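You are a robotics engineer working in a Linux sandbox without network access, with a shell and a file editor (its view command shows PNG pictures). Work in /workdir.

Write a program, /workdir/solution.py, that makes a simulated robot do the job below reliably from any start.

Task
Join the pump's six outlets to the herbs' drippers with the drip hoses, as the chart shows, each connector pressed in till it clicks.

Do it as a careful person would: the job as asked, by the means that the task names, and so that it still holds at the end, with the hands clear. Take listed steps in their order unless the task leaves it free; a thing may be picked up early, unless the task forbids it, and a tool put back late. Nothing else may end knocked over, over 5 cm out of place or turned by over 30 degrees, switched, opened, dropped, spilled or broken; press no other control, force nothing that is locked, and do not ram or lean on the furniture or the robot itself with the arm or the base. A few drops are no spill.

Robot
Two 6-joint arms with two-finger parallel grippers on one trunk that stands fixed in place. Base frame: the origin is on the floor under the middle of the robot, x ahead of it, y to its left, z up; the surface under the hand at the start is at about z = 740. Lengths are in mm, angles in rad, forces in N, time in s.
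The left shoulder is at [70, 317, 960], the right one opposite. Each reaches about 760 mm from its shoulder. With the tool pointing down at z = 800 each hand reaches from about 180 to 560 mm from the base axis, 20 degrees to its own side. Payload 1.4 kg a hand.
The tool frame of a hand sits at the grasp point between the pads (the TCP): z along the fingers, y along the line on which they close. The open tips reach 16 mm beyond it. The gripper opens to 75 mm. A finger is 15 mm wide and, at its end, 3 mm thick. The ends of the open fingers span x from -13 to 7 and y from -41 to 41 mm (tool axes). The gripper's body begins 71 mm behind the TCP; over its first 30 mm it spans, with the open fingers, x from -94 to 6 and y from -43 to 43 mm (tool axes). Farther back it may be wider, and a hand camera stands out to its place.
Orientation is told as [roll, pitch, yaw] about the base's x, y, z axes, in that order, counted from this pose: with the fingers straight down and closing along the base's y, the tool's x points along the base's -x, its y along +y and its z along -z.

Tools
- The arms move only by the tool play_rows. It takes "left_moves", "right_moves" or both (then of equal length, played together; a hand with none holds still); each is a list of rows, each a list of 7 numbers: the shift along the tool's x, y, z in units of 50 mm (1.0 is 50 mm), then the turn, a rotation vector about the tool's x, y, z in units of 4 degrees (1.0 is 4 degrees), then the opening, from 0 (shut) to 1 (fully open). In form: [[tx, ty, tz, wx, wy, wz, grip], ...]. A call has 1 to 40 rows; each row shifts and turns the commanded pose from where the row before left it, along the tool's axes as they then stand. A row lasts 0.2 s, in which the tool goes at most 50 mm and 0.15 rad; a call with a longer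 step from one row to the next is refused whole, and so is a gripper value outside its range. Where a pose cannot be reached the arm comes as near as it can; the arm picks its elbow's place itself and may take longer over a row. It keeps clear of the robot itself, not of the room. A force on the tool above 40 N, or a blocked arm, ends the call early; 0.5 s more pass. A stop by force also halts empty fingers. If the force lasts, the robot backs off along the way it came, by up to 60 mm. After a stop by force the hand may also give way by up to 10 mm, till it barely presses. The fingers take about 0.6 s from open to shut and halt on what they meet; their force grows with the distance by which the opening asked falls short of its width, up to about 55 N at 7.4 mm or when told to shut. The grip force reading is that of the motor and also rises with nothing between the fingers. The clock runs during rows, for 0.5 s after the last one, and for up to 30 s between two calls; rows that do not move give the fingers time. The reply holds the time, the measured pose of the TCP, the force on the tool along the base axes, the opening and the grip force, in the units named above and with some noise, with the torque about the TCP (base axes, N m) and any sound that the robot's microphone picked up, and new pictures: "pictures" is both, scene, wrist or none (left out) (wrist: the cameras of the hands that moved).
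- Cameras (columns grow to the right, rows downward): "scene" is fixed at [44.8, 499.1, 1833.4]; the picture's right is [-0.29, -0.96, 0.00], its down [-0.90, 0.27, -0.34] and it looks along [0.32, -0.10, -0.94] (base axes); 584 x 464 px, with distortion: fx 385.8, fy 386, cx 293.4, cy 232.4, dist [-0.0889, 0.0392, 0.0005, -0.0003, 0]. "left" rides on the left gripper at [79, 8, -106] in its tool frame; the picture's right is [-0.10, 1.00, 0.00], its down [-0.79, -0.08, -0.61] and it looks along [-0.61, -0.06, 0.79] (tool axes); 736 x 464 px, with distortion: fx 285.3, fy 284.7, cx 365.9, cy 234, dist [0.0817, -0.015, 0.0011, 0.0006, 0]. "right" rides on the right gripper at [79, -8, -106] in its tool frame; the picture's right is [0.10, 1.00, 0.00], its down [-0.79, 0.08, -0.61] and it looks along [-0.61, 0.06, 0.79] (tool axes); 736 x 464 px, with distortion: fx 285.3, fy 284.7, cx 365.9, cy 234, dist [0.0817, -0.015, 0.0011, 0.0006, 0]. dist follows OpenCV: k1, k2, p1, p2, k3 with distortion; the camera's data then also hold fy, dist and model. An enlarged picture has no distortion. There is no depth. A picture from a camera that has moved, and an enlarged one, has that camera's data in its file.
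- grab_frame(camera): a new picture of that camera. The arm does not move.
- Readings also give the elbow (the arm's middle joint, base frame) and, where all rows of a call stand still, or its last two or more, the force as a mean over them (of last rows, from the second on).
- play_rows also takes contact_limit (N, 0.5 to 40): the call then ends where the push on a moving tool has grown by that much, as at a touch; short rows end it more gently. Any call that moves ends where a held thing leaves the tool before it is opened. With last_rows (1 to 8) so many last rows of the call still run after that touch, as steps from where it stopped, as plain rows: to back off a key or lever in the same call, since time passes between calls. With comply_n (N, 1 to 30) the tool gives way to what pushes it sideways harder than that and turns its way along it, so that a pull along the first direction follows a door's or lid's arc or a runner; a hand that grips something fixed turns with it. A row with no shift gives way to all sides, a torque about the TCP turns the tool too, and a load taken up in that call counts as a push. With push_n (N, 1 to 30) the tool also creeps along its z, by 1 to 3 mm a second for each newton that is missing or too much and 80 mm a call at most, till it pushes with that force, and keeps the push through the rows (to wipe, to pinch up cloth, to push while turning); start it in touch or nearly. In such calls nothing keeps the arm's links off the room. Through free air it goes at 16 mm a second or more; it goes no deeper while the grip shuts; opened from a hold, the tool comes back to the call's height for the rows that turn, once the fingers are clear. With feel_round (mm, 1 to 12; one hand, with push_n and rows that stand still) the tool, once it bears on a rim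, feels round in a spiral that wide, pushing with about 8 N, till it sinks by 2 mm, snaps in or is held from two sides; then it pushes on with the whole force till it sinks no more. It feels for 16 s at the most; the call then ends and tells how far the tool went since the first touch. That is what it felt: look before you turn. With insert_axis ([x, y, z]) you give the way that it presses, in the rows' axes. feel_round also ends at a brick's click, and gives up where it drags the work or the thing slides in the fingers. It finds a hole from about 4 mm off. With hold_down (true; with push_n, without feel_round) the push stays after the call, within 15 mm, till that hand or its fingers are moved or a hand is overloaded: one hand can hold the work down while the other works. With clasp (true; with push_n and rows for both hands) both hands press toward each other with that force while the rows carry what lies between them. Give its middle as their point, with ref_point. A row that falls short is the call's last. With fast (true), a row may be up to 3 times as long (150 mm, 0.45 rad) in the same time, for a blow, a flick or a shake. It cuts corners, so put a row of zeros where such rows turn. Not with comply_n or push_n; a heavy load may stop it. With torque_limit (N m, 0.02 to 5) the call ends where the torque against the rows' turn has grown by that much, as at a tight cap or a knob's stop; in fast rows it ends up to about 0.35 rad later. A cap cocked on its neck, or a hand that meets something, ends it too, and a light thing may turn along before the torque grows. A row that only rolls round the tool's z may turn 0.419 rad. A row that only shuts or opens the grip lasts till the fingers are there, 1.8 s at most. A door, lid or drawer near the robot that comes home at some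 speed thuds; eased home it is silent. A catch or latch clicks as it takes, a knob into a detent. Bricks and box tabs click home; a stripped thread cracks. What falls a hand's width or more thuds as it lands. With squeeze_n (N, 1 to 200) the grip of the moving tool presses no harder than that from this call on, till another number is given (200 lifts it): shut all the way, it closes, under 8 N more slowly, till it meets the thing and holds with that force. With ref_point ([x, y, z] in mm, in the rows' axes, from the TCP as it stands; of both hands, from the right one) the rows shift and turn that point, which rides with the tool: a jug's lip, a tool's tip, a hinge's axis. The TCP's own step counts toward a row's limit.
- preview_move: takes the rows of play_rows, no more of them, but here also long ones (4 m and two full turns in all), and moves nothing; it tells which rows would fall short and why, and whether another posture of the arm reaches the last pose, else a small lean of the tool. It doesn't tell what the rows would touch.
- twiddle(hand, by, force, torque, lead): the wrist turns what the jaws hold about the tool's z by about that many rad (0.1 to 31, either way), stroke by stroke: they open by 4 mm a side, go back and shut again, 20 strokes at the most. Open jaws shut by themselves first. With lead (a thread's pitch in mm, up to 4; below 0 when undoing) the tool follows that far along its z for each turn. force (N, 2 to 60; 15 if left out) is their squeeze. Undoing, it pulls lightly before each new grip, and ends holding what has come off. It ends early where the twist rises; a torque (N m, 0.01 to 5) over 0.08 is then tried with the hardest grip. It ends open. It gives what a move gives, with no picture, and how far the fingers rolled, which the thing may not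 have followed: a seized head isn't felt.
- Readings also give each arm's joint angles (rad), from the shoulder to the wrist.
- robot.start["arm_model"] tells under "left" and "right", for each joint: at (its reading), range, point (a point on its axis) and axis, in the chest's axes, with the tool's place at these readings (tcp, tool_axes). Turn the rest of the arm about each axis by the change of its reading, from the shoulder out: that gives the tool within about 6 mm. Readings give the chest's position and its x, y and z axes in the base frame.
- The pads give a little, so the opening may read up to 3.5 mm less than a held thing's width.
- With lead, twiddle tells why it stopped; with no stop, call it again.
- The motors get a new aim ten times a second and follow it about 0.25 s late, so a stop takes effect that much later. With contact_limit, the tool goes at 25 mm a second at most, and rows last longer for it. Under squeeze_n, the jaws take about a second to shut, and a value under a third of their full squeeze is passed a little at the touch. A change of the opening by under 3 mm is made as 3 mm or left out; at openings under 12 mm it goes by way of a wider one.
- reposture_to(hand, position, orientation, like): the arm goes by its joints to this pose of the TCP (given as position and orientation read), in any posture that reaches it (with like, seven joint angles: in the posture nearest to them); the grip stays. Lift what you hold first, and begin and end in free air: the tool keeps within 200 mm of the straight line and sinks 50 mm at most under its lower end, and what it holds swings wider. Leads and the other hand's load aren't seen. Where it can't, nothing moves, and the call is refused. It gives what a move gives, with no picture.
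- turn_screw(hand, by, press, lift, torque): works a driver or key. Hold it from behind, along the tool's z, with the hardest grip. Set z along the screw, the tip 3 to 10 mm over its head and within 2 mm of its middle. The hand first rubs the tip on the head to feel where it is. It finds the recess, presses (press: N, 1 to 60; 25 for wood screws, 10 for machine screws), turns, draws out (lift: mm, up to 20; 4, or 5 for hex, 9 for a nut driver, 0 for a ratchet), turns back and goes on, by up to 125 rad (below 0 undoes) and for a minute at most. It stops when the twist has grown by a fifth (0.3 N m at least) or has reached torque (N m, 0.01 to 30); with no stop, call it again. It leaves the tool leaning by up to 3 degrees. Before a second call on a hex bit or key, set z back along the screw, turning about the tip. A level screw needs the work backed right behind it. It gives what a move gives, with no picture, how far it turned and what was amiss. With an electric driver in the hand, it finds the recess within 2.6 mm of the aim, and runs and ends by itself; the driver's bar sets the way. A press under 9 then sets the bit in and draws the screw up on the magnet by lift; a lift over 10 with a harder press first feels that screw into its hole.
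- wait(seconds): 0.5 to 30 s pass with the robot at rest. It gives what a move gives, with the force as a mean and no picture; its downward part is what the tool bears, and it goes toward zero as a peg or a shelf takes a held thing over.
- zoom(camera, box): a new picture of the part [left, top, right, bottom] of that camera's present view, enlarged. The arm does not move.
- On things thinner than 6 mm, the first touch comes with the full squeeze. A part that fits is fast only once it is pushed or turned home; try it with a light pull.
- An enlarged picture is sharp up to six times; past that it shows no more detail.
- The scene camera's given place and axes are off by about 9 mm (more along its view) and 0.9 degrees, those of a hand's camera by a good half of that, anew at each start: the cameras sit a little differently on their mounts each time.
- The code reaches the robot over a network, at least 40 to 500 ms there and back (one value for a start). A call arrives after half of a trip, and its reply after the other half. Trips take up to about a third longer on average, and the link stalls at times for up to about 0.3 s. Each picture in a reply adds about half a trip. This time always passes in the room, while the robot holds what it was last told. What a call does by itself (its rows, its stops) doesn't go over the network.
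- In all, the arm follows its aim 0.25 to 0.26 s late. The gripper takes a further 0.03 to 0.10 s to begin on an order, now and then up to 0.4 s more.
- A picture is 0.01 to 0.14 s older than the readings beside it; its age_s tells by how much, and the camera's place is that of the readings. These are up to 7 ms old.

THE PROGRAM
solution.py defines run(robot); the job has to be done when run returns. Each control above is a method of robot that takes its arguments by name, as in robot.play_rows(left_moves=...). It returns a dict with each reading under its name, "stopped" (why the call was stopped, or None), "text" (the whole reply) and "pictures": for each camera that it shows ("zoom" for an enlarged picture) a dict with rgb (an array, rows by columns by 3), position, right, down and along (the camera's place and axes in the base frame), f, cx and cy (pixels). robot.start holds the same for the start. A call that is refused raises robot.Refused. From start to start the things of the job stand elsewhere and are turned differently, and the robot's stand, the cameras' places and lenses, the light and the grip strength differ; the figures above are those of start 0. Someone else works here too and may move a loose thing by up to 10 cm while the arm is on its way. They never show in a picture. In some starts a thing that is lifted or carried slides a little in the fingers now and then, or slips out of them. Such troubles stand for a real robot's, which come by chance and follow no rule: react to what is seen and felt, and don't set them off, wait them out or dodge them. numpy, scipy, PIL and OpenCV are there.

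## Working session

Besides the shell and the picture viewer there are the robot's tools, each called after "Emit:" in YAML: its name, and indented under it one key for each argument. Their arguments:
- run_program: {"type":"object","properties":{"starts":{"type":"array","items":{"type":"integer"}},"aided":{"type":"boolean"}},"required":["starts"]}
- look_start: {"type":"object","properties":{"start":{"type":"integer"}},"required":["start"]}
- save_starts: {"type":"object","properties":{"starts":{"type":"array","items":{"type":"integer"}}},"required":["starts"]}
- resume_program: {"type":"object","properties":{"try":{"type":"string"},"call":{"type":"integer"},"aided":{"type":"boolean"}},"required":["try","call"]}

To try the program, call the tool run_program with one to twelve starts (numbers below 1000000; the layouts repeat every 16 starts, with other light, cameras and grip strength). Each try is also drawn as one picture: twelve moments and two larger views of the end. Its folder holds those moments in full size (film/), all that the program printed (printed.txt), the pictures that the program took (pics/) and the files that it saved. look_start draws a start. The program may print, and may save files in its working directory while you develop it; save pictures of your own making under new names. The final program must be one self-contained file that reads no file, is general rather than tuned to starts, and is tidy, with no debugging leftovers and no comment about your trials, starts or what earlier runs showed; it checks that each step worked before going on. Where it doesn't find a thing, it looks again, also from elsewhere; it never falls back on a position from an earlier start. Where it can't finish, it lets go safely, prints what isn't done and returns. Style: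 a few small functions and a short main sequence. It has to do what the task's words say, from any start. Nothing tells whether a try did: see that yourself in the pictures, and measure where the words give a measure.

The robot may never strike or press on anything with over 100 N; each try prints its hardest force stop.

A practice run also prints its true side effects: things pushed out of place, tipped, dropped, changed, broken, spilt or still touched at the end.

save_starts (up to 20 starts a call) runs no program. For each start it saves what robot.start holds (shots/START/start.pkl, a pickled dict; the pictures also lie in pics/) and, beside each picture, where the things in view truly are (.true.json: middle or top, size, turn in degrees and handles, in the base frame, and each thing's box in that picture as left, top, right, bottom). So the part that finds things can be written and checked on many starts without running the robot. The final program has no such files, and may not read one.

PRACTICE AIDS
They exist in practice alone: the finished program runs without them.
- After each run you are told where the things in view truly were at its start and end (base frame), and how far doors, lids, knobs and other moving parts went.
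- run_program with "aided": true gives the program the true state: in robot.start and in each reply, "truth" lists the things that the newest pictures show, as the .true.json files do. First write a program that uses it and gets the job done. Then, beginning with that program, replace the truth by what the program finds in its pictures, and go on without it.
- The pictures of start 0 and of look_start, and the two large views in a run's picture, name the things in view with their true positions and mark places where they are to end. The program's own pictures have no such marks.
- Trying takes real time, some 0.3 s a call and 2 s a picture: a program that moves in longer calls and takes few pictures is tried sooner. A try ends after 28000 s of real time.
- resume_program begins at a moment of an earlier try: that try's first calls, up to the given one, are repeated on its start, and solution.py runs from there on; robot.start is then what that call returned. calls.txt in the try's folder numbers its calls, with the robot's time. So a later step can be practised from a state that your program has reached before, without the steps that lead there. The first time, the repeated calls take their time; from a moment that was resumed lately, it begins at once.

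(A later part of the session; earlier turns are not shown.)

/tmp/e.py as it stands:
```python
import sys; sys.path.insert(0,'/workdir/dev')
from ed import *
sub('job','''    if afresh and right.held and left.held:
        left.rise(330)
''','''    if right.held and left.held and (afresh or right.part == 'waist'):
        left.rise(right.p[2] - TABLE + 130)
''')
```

```bash
cd /workdir; cat dev/arm.py dev/vis.py dev/tray.py; cat tmp/e.py
```

```text
"""Join the pump's six outlets to the herbs' drippers as the chart shows.

A connector can only be pressed home when it is held from behind, and it cannot be picked off the table that way. So the
right hand picks each connector up by its pin and holds it out, and the left hand takes it from behind and plugs it in.

A pose is (position, rotation matrix); a connector is (middle of its body's front face, direction of its pin).
Lengths are in mm; yaw and tilt are in degrees.
"""
from contextlib import suppress
from functools import cached_property
from itertools import product

import cv2
import numpy as np
from scipy.ndimage import gaussian_filter1d
from scipy.optimize import least_squares, linear_sum_assignment
from scipy.spatial.transform import Rotation as Rot

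TABLE = 740.0
UP = np.array([0.0, 0.0, 1.0])
DOWN = np.diag([-1.0, 1.0, -1.0])
# In the tool frame: the fingertips' corner on the camera's side; the camera and the corners of the gripper's body.
CORNER = np.array([7.0, 0, 16])
BULK = np.array([(88, 0, -118), (-94, 43, -71), (-94, -43, -71), (6, 43, -71), (6, -43, -71), (-44, 45, -166), (-44, -45, -166)])
# How far each joint gives under load, in rad per N mm.
GIVE = 1e-6 * np.array([3.6, 3.6, 4.2, 50, 50, 50])
# Rings (place along the axis, radius) of a connector's body, pin and collar.
SHAPE = [np.array(part) for part in ([(-24, 6.3), (-23.3, 7), (-0.7, 7), (0, 6.3)],
                                     [(0, 2.5), (8.8, 2.5), (11, 1.7)],
                                     [(-32, 2.8), (-24, 4.0)])]
# The openings that the gripper reads with each kind of hold on a connector.
GIRTH = {'pin': (2.4, 5.5), 'rear': (10, 15), 'waist': (1, 17)}
# The angle between the fingers and a connector that they hold from behind.
SLANT = 18
# How far a hose's free end trails behind a hand that drags it over the table.
TAUT = 183
# Mouths of the six outlets and the six drippers, each from left to right, in the planter's frame (back, left, up).
SOCKETS = np.array([(0, 100 - 40 * k, 0) for k in range(6)] + [(73.5, 165 - 66 * k, 21.5) for k in range(6)])
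# The order in which the pots, counted from the left, get their hoses: a joined hose tends to fall across the next pot.
ORDER = 0, 2, 1, 4, 3, 5


class Trouble(Exception):
    """A step did not work."""


# ---- Geometry

def rv(vector):
    return Rot.from_rotvec(vector).as_matrix()


def rlog(R):
    return Rot.from_matrix(R).as_rotvec()


def unit(vector):
    return np.asarray(vector, float) / np.linalg.norm(vector)


def above(P, height):
    return np.r_[P[:2], TABLE + height]


def heading(vector):
    return np.degrees(np.arctan2(vector[1], vector[0]))


def toward(yaw):
    return rv(np.radians(yaw) * UP)[:, 0]


def ori(yaw, tilt):
    """A hand's orientation: at yaw 0 its camera is on the robot's side; a positive tilt raises the camera."""
    return Rot.from_euler('ZY', [yaw, tilt], degrees=True).as_matrix() @ DOWN


def chance(size):
    """A little noise for a choice, so that a second try goes differently."""
    return np.random.uniform(0, size)


# ---- Moving the arms

class Kinematics:
    """An arm's joint angles and poses, from the robot's own model of it."""

    def __init__(self, model, chest):
        points, axes, q = np.array(model['point']) + chest, np.array(model['axis']), np.array(model['at'])
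        wrist = points[6] + axes[6] * (axes[6] @ (points[5] - points[6]))
        self.sign, self.base = np.sign(axes[0, 2]), np.r_[points[0, :2], points[1, 2]]
        self.shoulder = np.linalg.norm(points[1] - self.base)
        self.links = [np.linalg.norm(link) for link in (points[3] - points[1], points[4] - points[3], wrist - points[4])]
        self.crank = q[1] + q[3] - np.arccos((points[4, 2] - points[3, 2]) / self.links[1])
        self.wrist = np.array(model['tool_axes']) @ (wrist - np.array(model['tcp']) - chest)
        self.low, self.high = np.delete(np.array(model['range']), 2, 0).T

    def fk(self, q):
        slopes, azimuth = np.array([q[1], q[1] + q[2] - self.crank, q[1] + q[2] + q[3]]), rv(UP * self.sign * q[0])
        R = azimuth @ Rot.from_euler('YXZ', [slopes[2], self.sign * (q[4] - np.pi / 2), self.sign * q[5]]).as_matrix()
        wrist = self.base + azimuth @ [self.shoulder + np.sin(slopes) @ self.links, 0, np.cos(slopes) @ self.links]
        return wrist - R @ self.wrist, R

    def ik(self, p, R):
        upper, fore, last = self.links
        wrist = p + R @ self.wrist - self.base
        azimuth = np.arctan2(wrist[1], wrist[0])
        pitch, yaw, roll = Rot.from_matrix(rv(-UP * azimuth) @ R).as_euler('YXZ')
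        pitch %= 2 * np.pi
        r, z = np.hypot(*wrist[:2]) - self.shoulder - last * np.sin(pitch), wrist[2] - last * np.cos(pitch)
        bend = np.arccos(np.clip((r * r + z * z - upper ** 2 - fore ** 2) / (2 * upper * fore), -1, 1))
        lift, elbow = np.arctan2(r, z) - np.arctan2(fore * np.sin(bend), upper + fore * np.cos(bend)), bend + self.crank
        return np.array([self.sign * azimuth, lift, elbow, pitch - lift - elbow, np.pi / 2 + self.sign * yaw, self.sign * roll])

    def margin(self, p, R):
        """How far, in rad, the joints stay from their limits in this pose."""
        q = self.ik(np.asarray(p, float), R)
        return min((q - self.low).min(), (self.high - q).min(), q[2] - self.crank - 0.3)


class Arm(Kinematics):
    """An arm with its commanded pose (p, R) and opening (g), its measured pose (pm, Rm) and the connector that it holds."""

    def __init__(self, robot, name):
        super().__init__(robot.start['arm_model'][name], np.array(robot.start['chest position']))
        self.robot, self.name = robot, name
        self.read(robot.start)
        self.p, self.R, self.g = self.pm, self.Rm, self.width
        self.lens = View(robot.start['pictures'].get(name) or robot.grab_frame(camera=name)['pictures'][name])
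        self.lens.pos, self.lens.R = self.Rm.T @ (self.lens.pos - self.pm), self.Rm.T @ self.lens.R
        self.offset, self.tint = np.zeros(3), 1.0
        self.held, self.part, self.curl, self.heard = None, None, False, ''

    def read(self, reply):
        self.pm = np.array(reply[self.name + '_position'])
        self.Rm = Rot.from_euler('xyz', reply[self.name + '_orientation']).as_matrix() @ DOWN
        self.width, self.force = reply[self.name + '_grip_width'], np.array(reply[self.name + '_force'])

    def row(self, p, R):
        """The row that takes the commanded pose here."""
        row = np.r_[self.R.T @ (p - self.p) / 50, np.degrees(rlog(self.R.T @ R)) / 4, np.clip(self.g / 75, 0, 1)]
        self.p, self.R = p, R
        return row.tolist()

    def take_up_drift(self):
        """Keep the record of the commanded pose near the readings, as small errors add up over many rows."""
        self.p = self.p + np.clip(0.2 * (self.pm - self.p), -1, 1)
        self.R = rv(np.clip(0.2 * rlog(self.Rm @ self.R.T), -0.003, 0.003)) @ self.R

    def within_reach(self, p, R):
        """This pose, with the hand turned as far as it takes to reach it."""
        for _ in range(40):
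            q = self.ik(p, R)
            if self.margin(p, R) > 0.02:
                break
            q[3:] = np.clip(q, self.low + 0.04, self.high - 0.04)[3:]
            q[3] -= 0.03 * (q[2] < self.crank + 0.32)
            R = self.fk(q)[1]
        return p, R

    def route(self, *stops, step=35):
        """Go through the poses in straight lines, or by the joints where a line is out of reach."""
        poses = [(self.p, self.R)]
        for stop in stops:
            stop = self.within_reach(*stop)
            leg = straight(poses[-1], stop, row_count(poses[-1], stop, step))
            if min(self.margin(*pose) for pose in leg) < 0.02 < self.margin(*stop):
                a, b = self.ik(*poses[-1]), self.ik(*stop)
                leg = [self.fk(q) for q in np.linspace(a, b, int(np.abs(b - a).sum() / 0.07) + 2)]
            poses += leg
        play({self: poses[1:]})

    def line(self, p, R=None, step=35):
        self.route((p, self.R if R is None else R), step=step)

    def room(self, p, R):
        """How far the hand and its camera stay from the robot's own platform and shoulder."""
        x, y, z = (p + BULK @ R.T).T
        return min(np.max([x - 180, z - 890, np.abs(y) - 450], 0).min(), np.hypot(x[0] - self.base[0], y[0] - self.base[1]) - 85)

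    def settle(self, p, R=None, step=35, within=0.8):
        """Go to the pose and make up for what the soft joints leave of the way."""
        self.line(p, R, step)
        for gain in (0, 0.5, 0.5):
            if np.linalg.norm(self.pm - p) < within:
                break
            play({self: [(self.p + gain * (p - self.pm) + 0.15 * k * UP, self.R) for k in (1, 2, 3, 2, 1, 0)]})

    def rise(self, height):
        self.line(np.r_[self.p[:2], max(self.p[2], TABLE + height)])

    def clasp(self, face, axis, part):
        """Shut the fingers on this part of a connector."""
        held = self.to_tool(face, axis)
        LOG('clasp', part, held)  #D
        with suppress(Trouble):
            self.grip(0)
        if not GIRTH[part][0] < self.width < GIRTH[part][1]:
            raise Trouble(f'the {self.name} hand missed the {part} of a connector')
        self.held, self.part = held, part

    def grip(self, g):
        self.g = g
        if g:
            self.held = None
        play({self: [(self.p, self.R)] * 2})

    def look(self):
        return View(self.robot.grab_frame(camera=self.name)['pictures'][self.name], self.Rm @ self.offset, self.tint)

    def zoom(self, P, radius):
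        """Enlarged picture of what lies within this radius of P."""
        X = self.Rm.T @ (P - self.pm) - self.offset
        size = np.array(self.lens.rgb.shape[1::-1])
        half = size * np.clip(radius * self.lens.f[1] / ((X - self.lens.pos) @ self.lens.R[:, 2]) / size[1], 1 / 12, 0.45)
        mid = np.clip(self.lens.project(X), half, size - half)
        reply = self.robot.zoom(camera=self.name, box=[int(x) for x in np.r_[mid - half, mid + half]])
        if self.name + '_position' in reply:
            self.read(reply)
        return View(reply['pictures']['zoom'], self.Rm @ self.offset, self.tint)

    def to_tool(self, face, axis):
        return self.Rm.T @ (face - self.pm), self.Rm.T @ axis

    def to_base(self, face, axis):
        return self.pm + self.Rm @ face, self.Rm @ axis


def row_count(a, b, step):
    return int(max(np.linalg.norm(b[0] - a[0]) / step, np.linalg.norm(rlog(a[1].T @ b[1])) / 0.12) - 1e-6) + 1


def straight(a, b, n):
    turn = rlog(a[1].T @ b[1])
    return [(a[0] + (b[0] - a[0]) * k / n, a[1] @ rv(turn * k / n)) for k in range(1, n + 1)]


def together(goals):
    """Move both hands to their poses at the same time."""
    goals = {hand: hand.within_reach(*goal) for hand, goal in goals.items()}
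    n = max(row_count((hand.p, hand.R), goal, 30) for hand, goal in goals.items())
    play({hand: straight((hand.p, hand.R), goal, n) for hand, goal in goals.items()})


def play(plans):
    """Take each hand through its poses; raises Trouble if that is cut short or something is lost on the way."""
    first = next(iter(plans))
    for k in range(0, len(plans[first]), 40):
        moves = {hand.name + '_moves': [hand.row(*pose) for pose in poses[k:k + 40]] for hand, poses in plans.items()}
        reply = first.robot.play_rows(**moves)
        trouble = reply['stopped']
        for hand in plans:
            hand.read(reply)
            hand.heard += str(reply.get('heard') or '')
            if reply['stopped'] or f'{hand.name} hand out of reach' in reply['text']:
                if np.linalg.norm(hand.pm - hand.p) > 15:
                    trouble = trouble or f'the {hand.name} hand fell short'
                hand.p, hand.R = hand.pm, hand.Rm
            elif np.linalg.norm(hand.p - plans[hand][k][0]) > 60:
                hand.take_up_drift()
            if hand.held and hand.width < GIRTH[hand.part][0]:
                hand.held, trouble = None, f'a connector slipped from the {hand.name} hand'
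        if trouble:
            raise Trouble(trouble)


# ---- Pictures

class View:
    """A picture with its camera's place."""

    def __init__(self, pic, shift=0.0, tint=1.0):
        self.tint = tint
        self.rgb = np.ascontiguousarray(pic['rgb'], dtype=np.float32)
        self.pos = np.array(pic['position'], float) + shift
        self.R = Rot.from_matrix(np.array([pic['right'], pic['down'], pic['along']]).T).as_matrix()
        self.f = np.array([pic['f'], pic.get('fy', pic['f'])])
        self.c = np.array([pic['cx'], pic['cy']])
        self.dist = np.array(pic.get('dist', np.zeros(5)), float)

    @cached_property
    def orange(self):
        return orangeness(self.rgb, self.tint)

    def scale(self, P):
        """Pixels per mm at P."""
        return self.f[0] / max((P - self.pos) @ self.R[:, 2], 30)

    def project(self, P):
        """Where these points show in the picture."""
        X = (np.asarray(P, float) - self.pos) @ self.R
        xy = np.clip(X[..., :2] / np.maximum(X[..., 2:], 1e-3), -50, 50)
        x, y = xy[..., 0], xy[..., 1]
        k1, k2, p1, p2 = self.dist[:4]
        rr = np.minimum(x * x + y * y, 3.0)
        k = 1 + k1 * rr + k2 * rr * rr + 2 * (p1 * y + p2 * x)
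        return np.stack([x * k + p2 * rr, y * k + p1 * rr], -1) * self.f + self.c

    def rays(self, uv):
        """The lines of sight through these pixels."""
        xy = ((np.asarray(uv, float) - self.c) / self.f).reshape(-1, 1, 2)
        xy = cv2.undistortPoints(xy, np.eye(3), self.dist).reshape(-1, 2)
        d = np.c_[xy, np.ones(len(xy))] @ self.R.T
        return d / np.linalg.norm(d, axis=1, keepdims=True)

    def on_table(self, rays, height):
        """Where these lines of sight come down to this height over the table."""
        return self.pos + rays * (TABLE + height - self.pos[2]) / rays[..., 2:]

    def sample(self, P, image=None, outside=0.0):
        """What the picture, or an image made from it, shows at a grid of points."""
        image, uv = self.rgb if image is None else image, self.project(P).astype(np.float32)
        return cv2.remap(image, uv[..., 0], uv[..., 1], cv2.INTER_LINEAR, borderValue=(outside,) * 3)


def blur(image, sigma):
    return cv2.GaussianBlur(np.float32(image), (0, 0), sigma)


def plane(origin, u, v, us, vs):
    """Grid of points: rows go along u, columns along v."""
    return np.asarray(origin, float) + np.multiply.outer(us, u)[:, None] + np.multiply.outer(vs, v)[None]


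# ---- Seeing the planter and the chart

def find_pump(view):
    """Rough pose of the planter from the row of six dark outlets."""
    xs, ys = np.arange(140, 520), np.arange(40, 620)
    grey = blur(np.log(view.sample(plane((0, 0, TABLE + 56), *np.eye(3)[:2], xs, ys)).max(2) + 10), 1.5)
    r = np.hypot(*np.mgrid[-15:16, -15:16])
    spot = cv2.erode(grey, np.uint8(np.abs(r - 14) < 0.6)) - cv2.dilate(grey, np.uint8(r < 5))
    spot = cv2.dilate(np.clip(spot, 0, 0.4) + 0.05 * spot, np.ones((3, 3)))
    best = -np.inf, None, None
    for yaw in np.radians(np.arange(-30, 31, 1.5)):
        for size in np.arange(0.88, 1.13, 0.03):
            steps = np.int32(np.round(size * SOCKETS[:6] @ rv(yaw * UP).T))
            score = sum(np.roll(spot, -step[:2], (0, 1)) for step in steps) / 6
            i, j = np.unravel_index(score.argmax(), score.shape)
            if score[i, j] > best[0]:
                best = score[i, j], view.pos + ([xs[i], ys[j], TABLE + 56] - view.pos) / size, rv(yaw * UP)
    return best[1:]


def top_patch(view, P, R, n, step, hidden=None):
    """The plane through P as seen from above, n steps to each side, and which of it shows."""
    span = np.arange(-n, n + 1) * step
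    grid = plane(P, R[:, 0], R[:, 1], span, span)
    hidden = np.zeros(view.rgb.shape[:2]) if hidden is None else hidden
    return np.log(view.sample(grid) + 12), 1 - view.sample(grid, np.float32(hidden), 1)


def correlate(patch, seen, model, disc):
    """Correlation of the model with the patch at each place, over what shows of both."""
    def total(a, b):
        return cv2.matchTemplate(np.float32(seen * a), np.float32(disc * b), cv2.TM_CCORR).astype(float)
    count, joint, own, other = total(1, 1) + 1e-3, 0, 0, 0
    for a, b in zip(cv2.split(patch - patch.mean()), cv2.split(model - model.mean())):
        sa, sb = total(a, 1), total(1, b)
        joint += total(a, b) - sa * sb / count
        own += total(a * a, 1) - sa * sa / count
        other += total(1, b * b) - sb * sb / count
    return joint / np.sqrt(np.maximum((own + 1e-3 * count) * other, 1e-3)) * np.minimum(1, 1.6 * count / disc.sum())


def summit(score):
    """Place of the map's peak, counted from its middle, and its height."""
    def peak(a):
        return np.clip((a[0] - a[2]) / min(2 * (a[0] + a[2] - 2 * a[1]), -1e-9), -1, 1) - len(score) // 2
    i, j = np.add(np.unravel_index(score[1:-1, 1:-1].argmax(), np.subtract(score.shape, 2)), 1)
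    return np.array([i + peak(score[i - 1:i + 2, j]), j + peak(score[i, j - 1:j + 2]), 0]), score[i, j]


def socket_scores(view, P, R, reach, hidden=None):
    """Map of how well a socket's mouth matches at the places round P, and the map's step."""
    pixel = 1 / view.scale(P)
    step = max(0.12, pixel / 3, reach / 100)
    n = int(6.5 / step)
    patch, seen = top_patch(view, P, R, n + int(reach / step) + 1, step, hidden)
    r = np.hypot(*np.mgrid[-n:n + 1, -n:n + 1]) * step
    models = [blur(np.where(r < 2.9, 0, np.where(r < 3.65, 1, surround)), 0.9 * pixel / step) for surround in (0.15, 0.85)]
    return np.max([correlate(patch.mean(2), seen, model, r < 6.5) for model in models], 0), step


def find_socket(view, P, R, reach, hidden=None):
    """Middle of the socket's mouth near P, and how well it matches."""
    score, step = socket_scores(view, P, R, reach, hidden)
    place, score = summit(score)
    return P + step * R @ place, score


def best_shift(view, places, R):
    """The shift of the whole planter at which most of its mouths show."""
    shifts = np.mgrid[-15:16, -15:16, -15:16].reshape(3, -1).T
    votes = 0
    for P in places:
        score, step = socket_scores(view, P, R, 30)
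        score = np.pad(cv2.dilate(np.clip(score - 0.4, 0, 1) ** 2, np.ones((int(2 / step) | 1,) * 2)), 1)
        sight = R.T @ (P - view.pos)
        seeming = (sight + shifts) * sight[2] / (sight[2] + shifts[:, 2:]) - sight
        i, j, _ = np.clip(np.int32(seeming / step + len(score) / 2), 0, len(score) - 1).T
        votes = votes + score[i, j]
    return R @ shifts[votes.argmax()]


def fit_planter(view, p, R):
    """Refine the planter's pose on the mouths in view; also gives the sockets that agree."""
    def places(x):
        return p + x[:3] + SOCKETS @ (rv(x[3:] / 200) @ R).T

    def miss(x):
        return np.cross(places(x) - view.pos, rays)[seen]
    x = np.r_[best_shift(view, places(np.zeros(6)), R), 0, 0, 0]
    for reach in (4, 2):
        marks = [find_socket(view, P, rv(x[3:] / 200) @ R, reach) for P in places(x)]
        seen = np.nonzero([score > 0.55 for _, score in marks])[0]
        rays = np.array([unit(P - view.pos) for P, _ in marks])
        for scale in (1, 0.3):
            x = least_squares(lambda x: np.r_[miss(x).ravel(), x[:3] / 100, x[3:] / 30], x, loss='cauchy', f_scale=scale).x
    view.dbg = marks, seen, np.linalg.norm(miss(x), axis=1)  #D
    return p + x[:3], rv(x[3:] / 200) @ R, seen[np.linalg.norm(miss(x), axis=1) < 1]


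def legend_dots(view, p, R):
    """Colours of the dots beside the numbers 1 to 6 in the chart's legend, and how clearly they show."""
    slope = R @ [np.sin(0.61), 0, np.cos(0.61)]
    chart = view.sample(plane(p + R @ [168, 0, -56], slope, R[:, 1], np.arange(110, -30, -1), np.arange(340, -300, -1)))
    ring = np.float32(np.abs(np.hypot(*np.mgrid[-15:16, -15:16]) - 14) < 1)
    paper, tinge = (cv2.filter2D(image, -1, ring / ring.sum()) for image in (chart.min(2), np.ptp(chart, axis=2)))
    chart = blur(chart, 3)
    dot = np.sqrt(np.maximum((blur(np.ptp(chart, axis=2), 3) - tinge) * paper, 0)) / 255
    best, layout = (-1, None), np.array([(i, j, 0) for i in (-15.5, 15.5) for j in (-128, 0, 128)])
    for turn, size in product(np.radians(np.arange(-9, 10, 1.5)), np.arange(0.88, 1.13, 0.03)):
        steps = np.int32(np.round(size * layout @ rv(turn * UP)))[:, :2]
        score = np.sort([np.roll(dot, -step, (0, 1)) for step in steps], 0)[1:3].mean(0)[40:-40, 160:-160]
        if score.max() > best[0]:
            best = score.max(), chart[tuple((steps + np.unravel_index(score.argmax(), score.shape) + [40, 160]).T)]
            view.dbg = chart, steps + np.unravel_index(score.argmax(), score.shape) + [40, 160]  #D
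    return best


def dripper_colours(view, p, R):
    rim = 6.3 * np.array([toward(a) for a in range(0, 360, 15)])
    return np.median(view.sample(p + (SOCKETS[6:, None] + rim) @ R.T), 1)


def read_chart(view, p, R, drippers):
    """Pairs (outlet, dripper) from the left pot to the right one; none where the chart is not clear."""
    def hue(rgb): return (rgb - rgb.mean(1, keepdims=True)) / (rgb.max(1, keepdims=True) + 10)
    score, dots = legend_dots(view, p, R)
    unlike = np.linalg.norm(hue(drippers)[:, None] - hue(dots), axis=2)
    pots, outlets = linear_sum_assignment(unlike)
    LOG('chart', score, unlike[pots, outlets], outlets)  #D
    return list(zip(outlets, pots + 6)) if score > 0.12 and unlike[pots, outlets].max() < 0.25 else []


def chart_corner(view, P, R, reach):
    """Where near P the chart's right front corner stands on the table; None if it does not show."""
    span = np.arange(-reach - 20, reach + 21)
    rgb = view.sample(plane(P, R[:, 0], R[:, 1], span, span)) + 1
    tinge, lit = (rgb[..., 0] - rgb[..., 2]) / np.sqrt(rgb[..., 0]), rgb[..., 0] > 0.14 * np.percentile(rgb[..., 0], 75)
    grey = np.float32(lit * np.clip(4 - 5 * tinge / max(np.median(tinge[:reach, :reach]), 1), 0, 1))
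    corner = np.full((41, 41), -1 / 800, np.float32)
    corner[:10], corner[10:20, 20:], corner[20:, 20:] = 0, -1 / 300, 1 / 441
    place, score = summit(cv2.matchTemplate(grey, corner, cv2.TM_CCORR))
    LOG('corner', P, place, score); RING(view, P + R @ place, UP)  #D
    return P + R @ place if score > 0.6 else None


def run(robot):
    robot = robot
    right, left, planter = Arm(robot, 'right'), Arm(robot, 'left'), Planter()
    look_round(right, left, planter)
    free_caught(right, left, planter)
```

```bash
cd /workdir; cat dev/con.py; cat dev/dbg.py
```

```text
# ---- Seeing the connectors

def orangeness(rgb, tint):
    """About 1 on a connector, 0.3 on the table and 0.6 in its shadows. Overexposed red is reckoned from green and blue."""
    r, g, b = cv2.split(blur(rgb, 0.8))
    r += np.clip((r - 245) / 7, 0, 1) * np.clip((242 - g) / 12, 0, 1) * np.maximum(3.1 * g - 2.6 * b - r, 0)
    strength = (r - g) / (tint * np.interp(r, [0, 40, 80, 150, 200, 235, 255], [11, 18, 35, 52, 53, 44, 38]))
    hue = (r - g) / (np.abs(r - b) + 6)
    return np.float32((np.clip(strength / 3.2, 0, 0.55) + np.clip(1.5 * hue - 0.45, 0, 0.55)) * np.clip(9.2 - 10 * hue, 0, 1))


def silhouette(view, face, axis):
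    """Mask of what a connector in this pose covers in the picture."""
    u = unit(np.cross(axis, face - view.pos))
    turn = np.linspace(0, 2 * np.pi, 41)
    ring = np.outer(np.cos(turn), u) + np.outer(np.sin(turn), np.cross(axis, u))
    mask = np.zeros(view.rgb.shape[:2], np.uint8)
    for part in SHAPE:
        uv = view.project(np.vstack([face + s * axis + r * ring for s, r in part]))
        cv2.fillConvexPoly(mask, cv2.convexHull(np.int32(uv * 16)), 1, shift=4)
    return mask


def edges(view, mask, reach):
    """Rays through the orange edges within reach pixels of the mask's outline, which of them border on something dark,
    and how many places were searched."""
    contours = cv2.findContours(mask, cv2.RETR_EXTERNAL, cv2.CHAIN_APPROX_NONE)[0]
    if not contours:
        return np.zeros((0, 3)), np.zeros(0, bool), 1
    uv = max(contours, key=len)[:, 0].astype(float)
    normal = gaussian_filter1d(uv, 1.5, 0, order=1, mode='wrap')[:, ::-1] * [-1, 1]
    normal /= np.linalg.norm(normal, axis=1, keepdims=True) + 1e-9
    w = int(np.clip(len(uv) / 40, 4, 9))
    uv, normal = uv[::len(uv) // 160 + 1], normal[::len(uv) // 160 + 1]
    t = np.arange(-int(2 * reach) - w, int(2 * reach) + w + 1) / 2
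    x, y = np.float32(uv[:, None] + t[:, None] * normal[:, None]).transpose(2, 0, 1)
    level, colour = (cv2.remap(a, x, y, cv2.INTER_LINEAR, borderMode=cv2.BORDER_REPLICATE) for a in (view.orange, view.rgb))
    inner, outer = level[:, :-2 * w], level[:, 2 * w:]
    drop = (np.clip(inner, 0.45, 1.1) - np.clip(outer, 0.45, 1.1)) * (1 - 0.3 * (t[w:-w] / reach) ** 2)
    k, best = np.arange(len(uv)), drop.argmax(1)
    colour = colour[k[:, None], best[:, None] + np.arange(2 * w + 1)]
    inside, outside = colour[:, :2].mean(1), colour[:, -2:].mean(1)
    contrast = inside - outside
    share = np.einsum('ijk,ik->ij', colour - outside[:, None], contrast) / ((contrast ** 2).sum(1, keepdims=True) + 1)
    uv = uv + normal * (t[best] - 0.25 + np.clip(share, 0, 1).sum(1) / 2)[:, None]
    seen = drop[k, best] > 0.13
    return view.rays(uv)[seen], (outside[:, 0] < 0.45 * inside[:, 0])[seen], len(uv)


def clearance(eye, rays, face, axis):
    """By how much each ray passes outside the connector."""
    cos = rays @ axis
    along = axis - cos[:, None] * rays
    sin = np.linalg.norm(along, axis=1) + 1e-9
    along /= sin[:, None]
    u, v = along @ (eye - face), np.abs(np.cross(rays, along) @ (eye - face))
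    angles = np.linspace(0, np.pi, 25)
    reach = np.outer(u, np.cos(angles)) + np.outer(v, np.sin(angles))
    length, girth = np.outer(sin, np.cos(angles)), np.hypot(np.outer(cos, np.cos(angles)), np.sin(angles))
    return np.min([(reach - np.max([s * length + r * girth for s, r in part], 0)).max(1) for part in SHAPE], 0)


def align(view, face, axis, reach):
    """Places within reach mm across the line of sight where the connector matches an orange patch, the best first."""
    mid = face - 11 * axis
    scale = view.scale(mid)
    k = min(1.0, 1.5 / scale)
    level, mask = (cv2.resize(np.float32(image), None, fx=k, fy=k, interpolation=cv2.INTER_AREA)
                   for image in (np.clip(view.orange - 0.55, 0, 0.35), silhouette(view, face, axis)))
    n = int(reach * scale * k) + 1
    score = cv2.matchTemplate(np.pad(level, n), mask - 0.8 * blur(mask, 4 * scale * k), cv2.TM_CCORR)
    score *= 1 - 0.35 * (np.hypot(*np.mgrid[-n:n + 1, -n:n + 1]) / n)
    peaks = sorted(np.argwhere(score == cv2.dilate(score, np.ones((9, 9)))), key=lambda ij: -score[tuple(ij)])[:4]
    uv = view.project(mid) + (np.array(peaks)[:, ::-1] - n) / k
    return face - mid + view.pos + np.linalg.norm(mid - view.pos) * view.rays(uv)


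def fit_connector(view, face, axis, prior, gripped=False):
    """Refine a connector's pose on its outline; also gives the share of the outline that is borne out."""
    def misfit(x):
        return np.r_[clearance(view.pos, rays, x[:3], unit(x[3:])), prior(x[:3], unit(x[3:]))]
    scale = view.scale(face)
    noise = max(0.15, 0.5 / scale)
    for reach in (3, 2, 1, 0.5):
        rays, dark, count = edges(view, silhouette(view, face, axis), max(2.0, reach * scale))
        if gripped:
            along = np.cross(rays, np.cross(axis, rays))
            free = np.abs(along @ (view.pos - face) / (along @ axis) + 12.5) > 13.5
            rays, dark, count = rays[free], dark[free], count / 2
        if len(rays) < 10:
            return face, axis, 0.0
        u = unit(np.cross(axis, face - view.pos))
        turns = np.array([u, np.cross(axis, u)])
        moves = np.block([[np.eye(3), np.zeros((3, 3))], [0.5 * turns, 0.05 * turns]])
        x, sigma = np.r_[face, axis], max(noise, reach / 3)
        for _ in range(5):
            r = misfit(x)
            d = r[:len(rays)]
            weight = np.ones(len(r))
            weight[:len(rays)] = np.where(dark & (d < -sigma), 0.2, 0.6) / np.hypot(sigma, d)
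            J = np.array([misfit(x + 0.02 * move) - r for move in moves]).T / 0.02
            x = x - np.linalg.lstsq(J * weight[:, None], r * weight, rcond=None)[0] @ moves
        face, axis = x[:3], unit(x[3:])
    view.dbg = (rays, dark)  #D
    return face, axis, np.sum(np.exp(-(d / (2.5 * noise)) ** 2)) / count


def find_fingertips(view, p, R, wood):
    """Where the two fingertips seem to be, in the tool frame, and how thick they seem."""
    xs, tips, thickness = np.arange(-16, 28, 0.1), [], []
    for side in (-1, 1):
        ys = side * np.arange(10, 52, 0.1)
        grey = view.sample(plane(p + 16 * R[:, 2], R[:, 0], R[:, 1], xs, ys), wood, np.nan)
        low, high = np.nanpercentile(grey, [2, 75])
        dark = cv2.morphologyEx(np.uint8(grey < low + 0.42 * (high - low)), cv2.MORPH_OPEN, np.ones((5, 5)))
        _, label, stats, _ = cv2.connectedComponentsWithStats(dark)
        i, j = np.nonzero(label == 1 + stats[1:, 4].argmax())
        tips.append([xs[i.max()], ys[j[i == i.max() - 15]].mean(), 16])
        thickness.append(np.sum(i == i.max() - 15) / 10)
    return np.array(tips), np.array(thickness)


def lying(face, axis):
    """Prior for fitting a connector that lies on the table."""
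    return [(face[2] - TABLE - 7) / 10, axis[2] / 0.04]


def near(face, axis, mm, rad):
    """Prior for fitting a connector whose pose is roughly known."""
    return lambda f, a: np.r_[(f - face) / mm, (a - axis) / rad]


def hose_behind(view, face, axis):
    """From 0 to 1: how clearly something dark leaves the connector's rear."""
    red = view.sample(plane(face, -axis, np.cross(axis, UP), (37, 40, 43), np.arange(-8, 9)))[..., 0] + 5
    return 1 - np.mean(red.min(1) / red.max(1))


def fit_patch(view, P, halvings):
    """Poses and scores of the connectors that may make up an orange patch; one that fits badly is halved."""
    if len(P) < 40:
        return []
    mid, found = P.mean(0), []
    spread, axes = np.linalg.eigh(np.cov(P.T))
    if 6 ** 2 < spread[2] < 22 ** 2 and 2.5 ** 2 < spread[1] < 11 ** 2:
        fits = [fit_connector(view, mid + 11 * a, a, lying) for a in (axes[:, 2], -axes[:, 2])]
        found.append(max(fits, key=lambda fit: fit[2] + 0.4 * hose_behind(view, *fit[:2])))
    if halvings and 6 ** 2 < spread[2] < 30 ** 2 and 4.5 ** 2 < spread[1] < 16 ** 2 and not any(fit[2] > 0.8 for fit in found):
        for yaw in range(0, 360, 30):
            found += fit_patch(view, P[(P - mid) @ toward(yaw) > 0], halvings - 1)
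    return found


def find_lying(view, where):
    """Connectors that lie on this part of the table, as (front face, axis)."""
    fits, found = [], []
    label = cv2.connectedComponents(np.uint8(view.orange > 0.72))[1]
    for k in np.nonzero(np.bincount(label.ravel())[1:] > 40)[0] + 1:
        rays = view.rays(np.argwhere(label == k)[:, ::-1])
        if rays[:, 2].max() < -0.3 and where(view.on_table(rays, 7).mean(0)):
            fits += fit_patch(view, view.on_table(rays, 7), 1)
    for face, axis, score in sorted(fits, key=lambda fit: -fit[2]):
        is_new = all(np.linalg.norm(face - f - 12 * (axis - a)) > 11 for f, a in found)
        if is_new and score + 0.35 * hose_behind(view, face, axis) > 0.78:
            found.append((face, axis))
    return found


def runs_under(view, face, axis, corner, R):
    """Whether the hose of this connector, followed along the table, meets the chart that stands left of the corner."""
    P, way = view.on_table(face - 32 * axis - view.pos, 4), heading(-axis)
    for _ in range(26):
        ways = way + np.arange(-40, 41, 5)
        steps = P + 5 * np.array([toward(w) for w in ways])
        k = gaussian_filter1d(view.sample(steps[None])[0, :, 0], 2).argmin()
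        P, way = steps[k], (way + ways[k]) / 2
        back, left, _ = (P - corner) @ R
        if abs(back + 3) < 3:
            LOG('passes the corner at', left)  #D
            return left > -9
    return False


def litter(view, P, radius, own=None):
    """The share of the table round P that is hidden or covered, other than by the given connector."""
    red = view.rgb[..., 0]
    covered = np.float32((red < 0.36 * np.percentile(red[::8, ::8], 75)) | (view.orange > 0.8))
    if own:
        covered *= 1 - cv2.dilate(silhouette(view, *own), np.ones((int(4 * view.scale(P)) | 1,) * 2))
    span = np.linspace(-radius, radius, 41)
    disc = np.hypot(*np.meshgrid(span, span)) < radius
    return view.sample(plane(P - 4 * UP, *np.eye(3)[:2], span, span), covered, 1)[disc].mean()


def litter_at_pin(view, face, axis):
    return litter(view, face + 16 * axis, 13, (face, axis))


def has_changed(before, view, face, axis):
    """Whether this connector shows in only one of two pictures from one place."""
    return np.mean(np.abs(before.orange - view.orange)[silhouette(view, face, axis) > 0] > 0.3) > 0.45


# ---- development hooks
import time as _time
np.set_printoptions(precision=2, suppress=True, linewidth=200)
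SCENE = []
_N = [0, None, None]
_LOG = open('log.txt', 'w')
def LOG(*a): print(f'[{_N[0]}]', *a, file=_LOG, flush=True)
def DRAW(v, face, axis, o=None):
    if _N[1] is not v: _N[1], _N[2] = v, np.uint8(v.rgb).copy()
    im = _N[2]; u = unit(np.cross(axis, face - v.pos)); w = np.cross(axis, u); A = np.linspace(0, 2 * np.pi, 30)
    for part in SHAPE:
        for a, r in part[[0, -1]]: cv2.polylines(im, [np.int32(v.project(face + a * axis + r * (np.outer(np.cos(A), u) + np.outer(np.sin(A), w))) * 16)], True, (0, 255, 0), 1, cv2.LINE_AA, 4)
        for sg in (1, -1): cv2.polylines(im, [np.int32(v.project([face + a * axis + sg * r * u for a, r in part]) * 16)], False, (0, 255, 0), 1, cv2.LINE_AA, 4)
    if o is not None:
        for p, d in zip(v.project(v.pos + o[0]), o[1]): cv2.circle(im, tuple(map(int, p.round())), 1, (0, 128, 255) if d else (255, 255, 255), -1)
    cv2.imwrite(f'd{_N[0]:04d}.jpg', im[:, :, ::-1])
def RING(v, P, up, r=3.3, col=(0, 255, 255)):
    if _N[1] is not v: _N[1], _N[2] = v, np.uint8(v.rgb).copy()
    u = unit(np.cross(up, P - v.pos)); w = np.cross(up, u); A = np.linspace(0, 2 * np.pi, 30)
    cv2.polylines(_N[2], [np.int32(v.project(P + r * (np.outer(np.cos(A), u) + np.outer(np.sin(A), w))) * 16)], True, col, 1, cv2.LINE_AA, 4)
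    cv2.imwrite(f'd{_N[0]:04d}.jpg', _N[2][:, :, ::-1])
def szoom(robot, P, half=60):
    if not SCENE: SCENE.append(robot.start['pictures'].get('scene') or robot.grab_frame(camera='scene')['pictures']['scene'])
    c = View(SCENE[0]); u, v = c.project(P); h = half * c.f[0] / np.linalg.norm(P - c.pos)
    try: return robot.zoom(camera='scene', box=[int(max(0, u - h * 1.25)), int(max(0, v - h)), int(min(584, u + h * 1.25)), int(min(464, v + h))])
    except robot.Refused as e: print('szoom', e)
def SCN(robot): szoom(robot, np.array([370, 180, 850]), 260)
def WHAT():
    import sys
    return sys.exc_info()[1]
def WHERE():
    import traceback, sys
    return '>'.join(f.name for f in traceback.extract_tb(sys.exc_info()[2])[1:])
def STATE(left, right, planter):
    import pickle
    pickle.dump(dict(left=(left.offset, left.tint), right=(right.offset, right.tint), planter=planter.__dict__), open('state.pkl', 'wb'))
class Spy:
    def __init__(s, robot): s._r = robot; s.start = robot.start; s.Refused = robot.Refused; s.arms = {}
    def __getattr__(s, name):
        def call(**kw):
            r = getattr(s._r, name)(**kw); _N[0] += 1
            if name == 'play_rows':
                for n in ('left', 'right'):
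                    if n + '_moves' in kw and n in s.arms:
                        a = s.arms[n]; a.read(r)
                        extra = [l for l in r['text'].split('\n') if not l.startswith(('left_', 'right_', 'chest', 'time', 'left joints', 'right joints', 'head pan', 'stops so far')) and l != r['stopped']]
                        LOG(n[0].upper(), 't', r['time'], len(kw[n + '_moves']), 'cmd', a.p.round(1), 'err', (a.pm - a.p).round(1), np.degrees(rlog(a.Rm @ a.R.T)).round(1), 'F', a.force, 'w', a.width, (r['stopped'] or '')[:150], extra or '')
            elif r.get('truth'):
                tt = [(t['centre'], t.get('tilt', 0)) for t in r['truth'] if t['centre'][2] > 755 and 'connector' in t['name']]
                if tt: LOG('   truth', tt)
            return r
        return call
_init = Arm.__init__
def _init2(s, robot, name): _init(s, robot, name); robot.arms[name] = s
Arm.__init__ = _init2
_run = run
def run(robot):
    np.random.seed(1)
    try: _run(Spy(robot))
    except Exception:
        import traceback; LOG(traceback.format_exc()); print(traceback.format_exc().split("\n")[-2][-100:])
```

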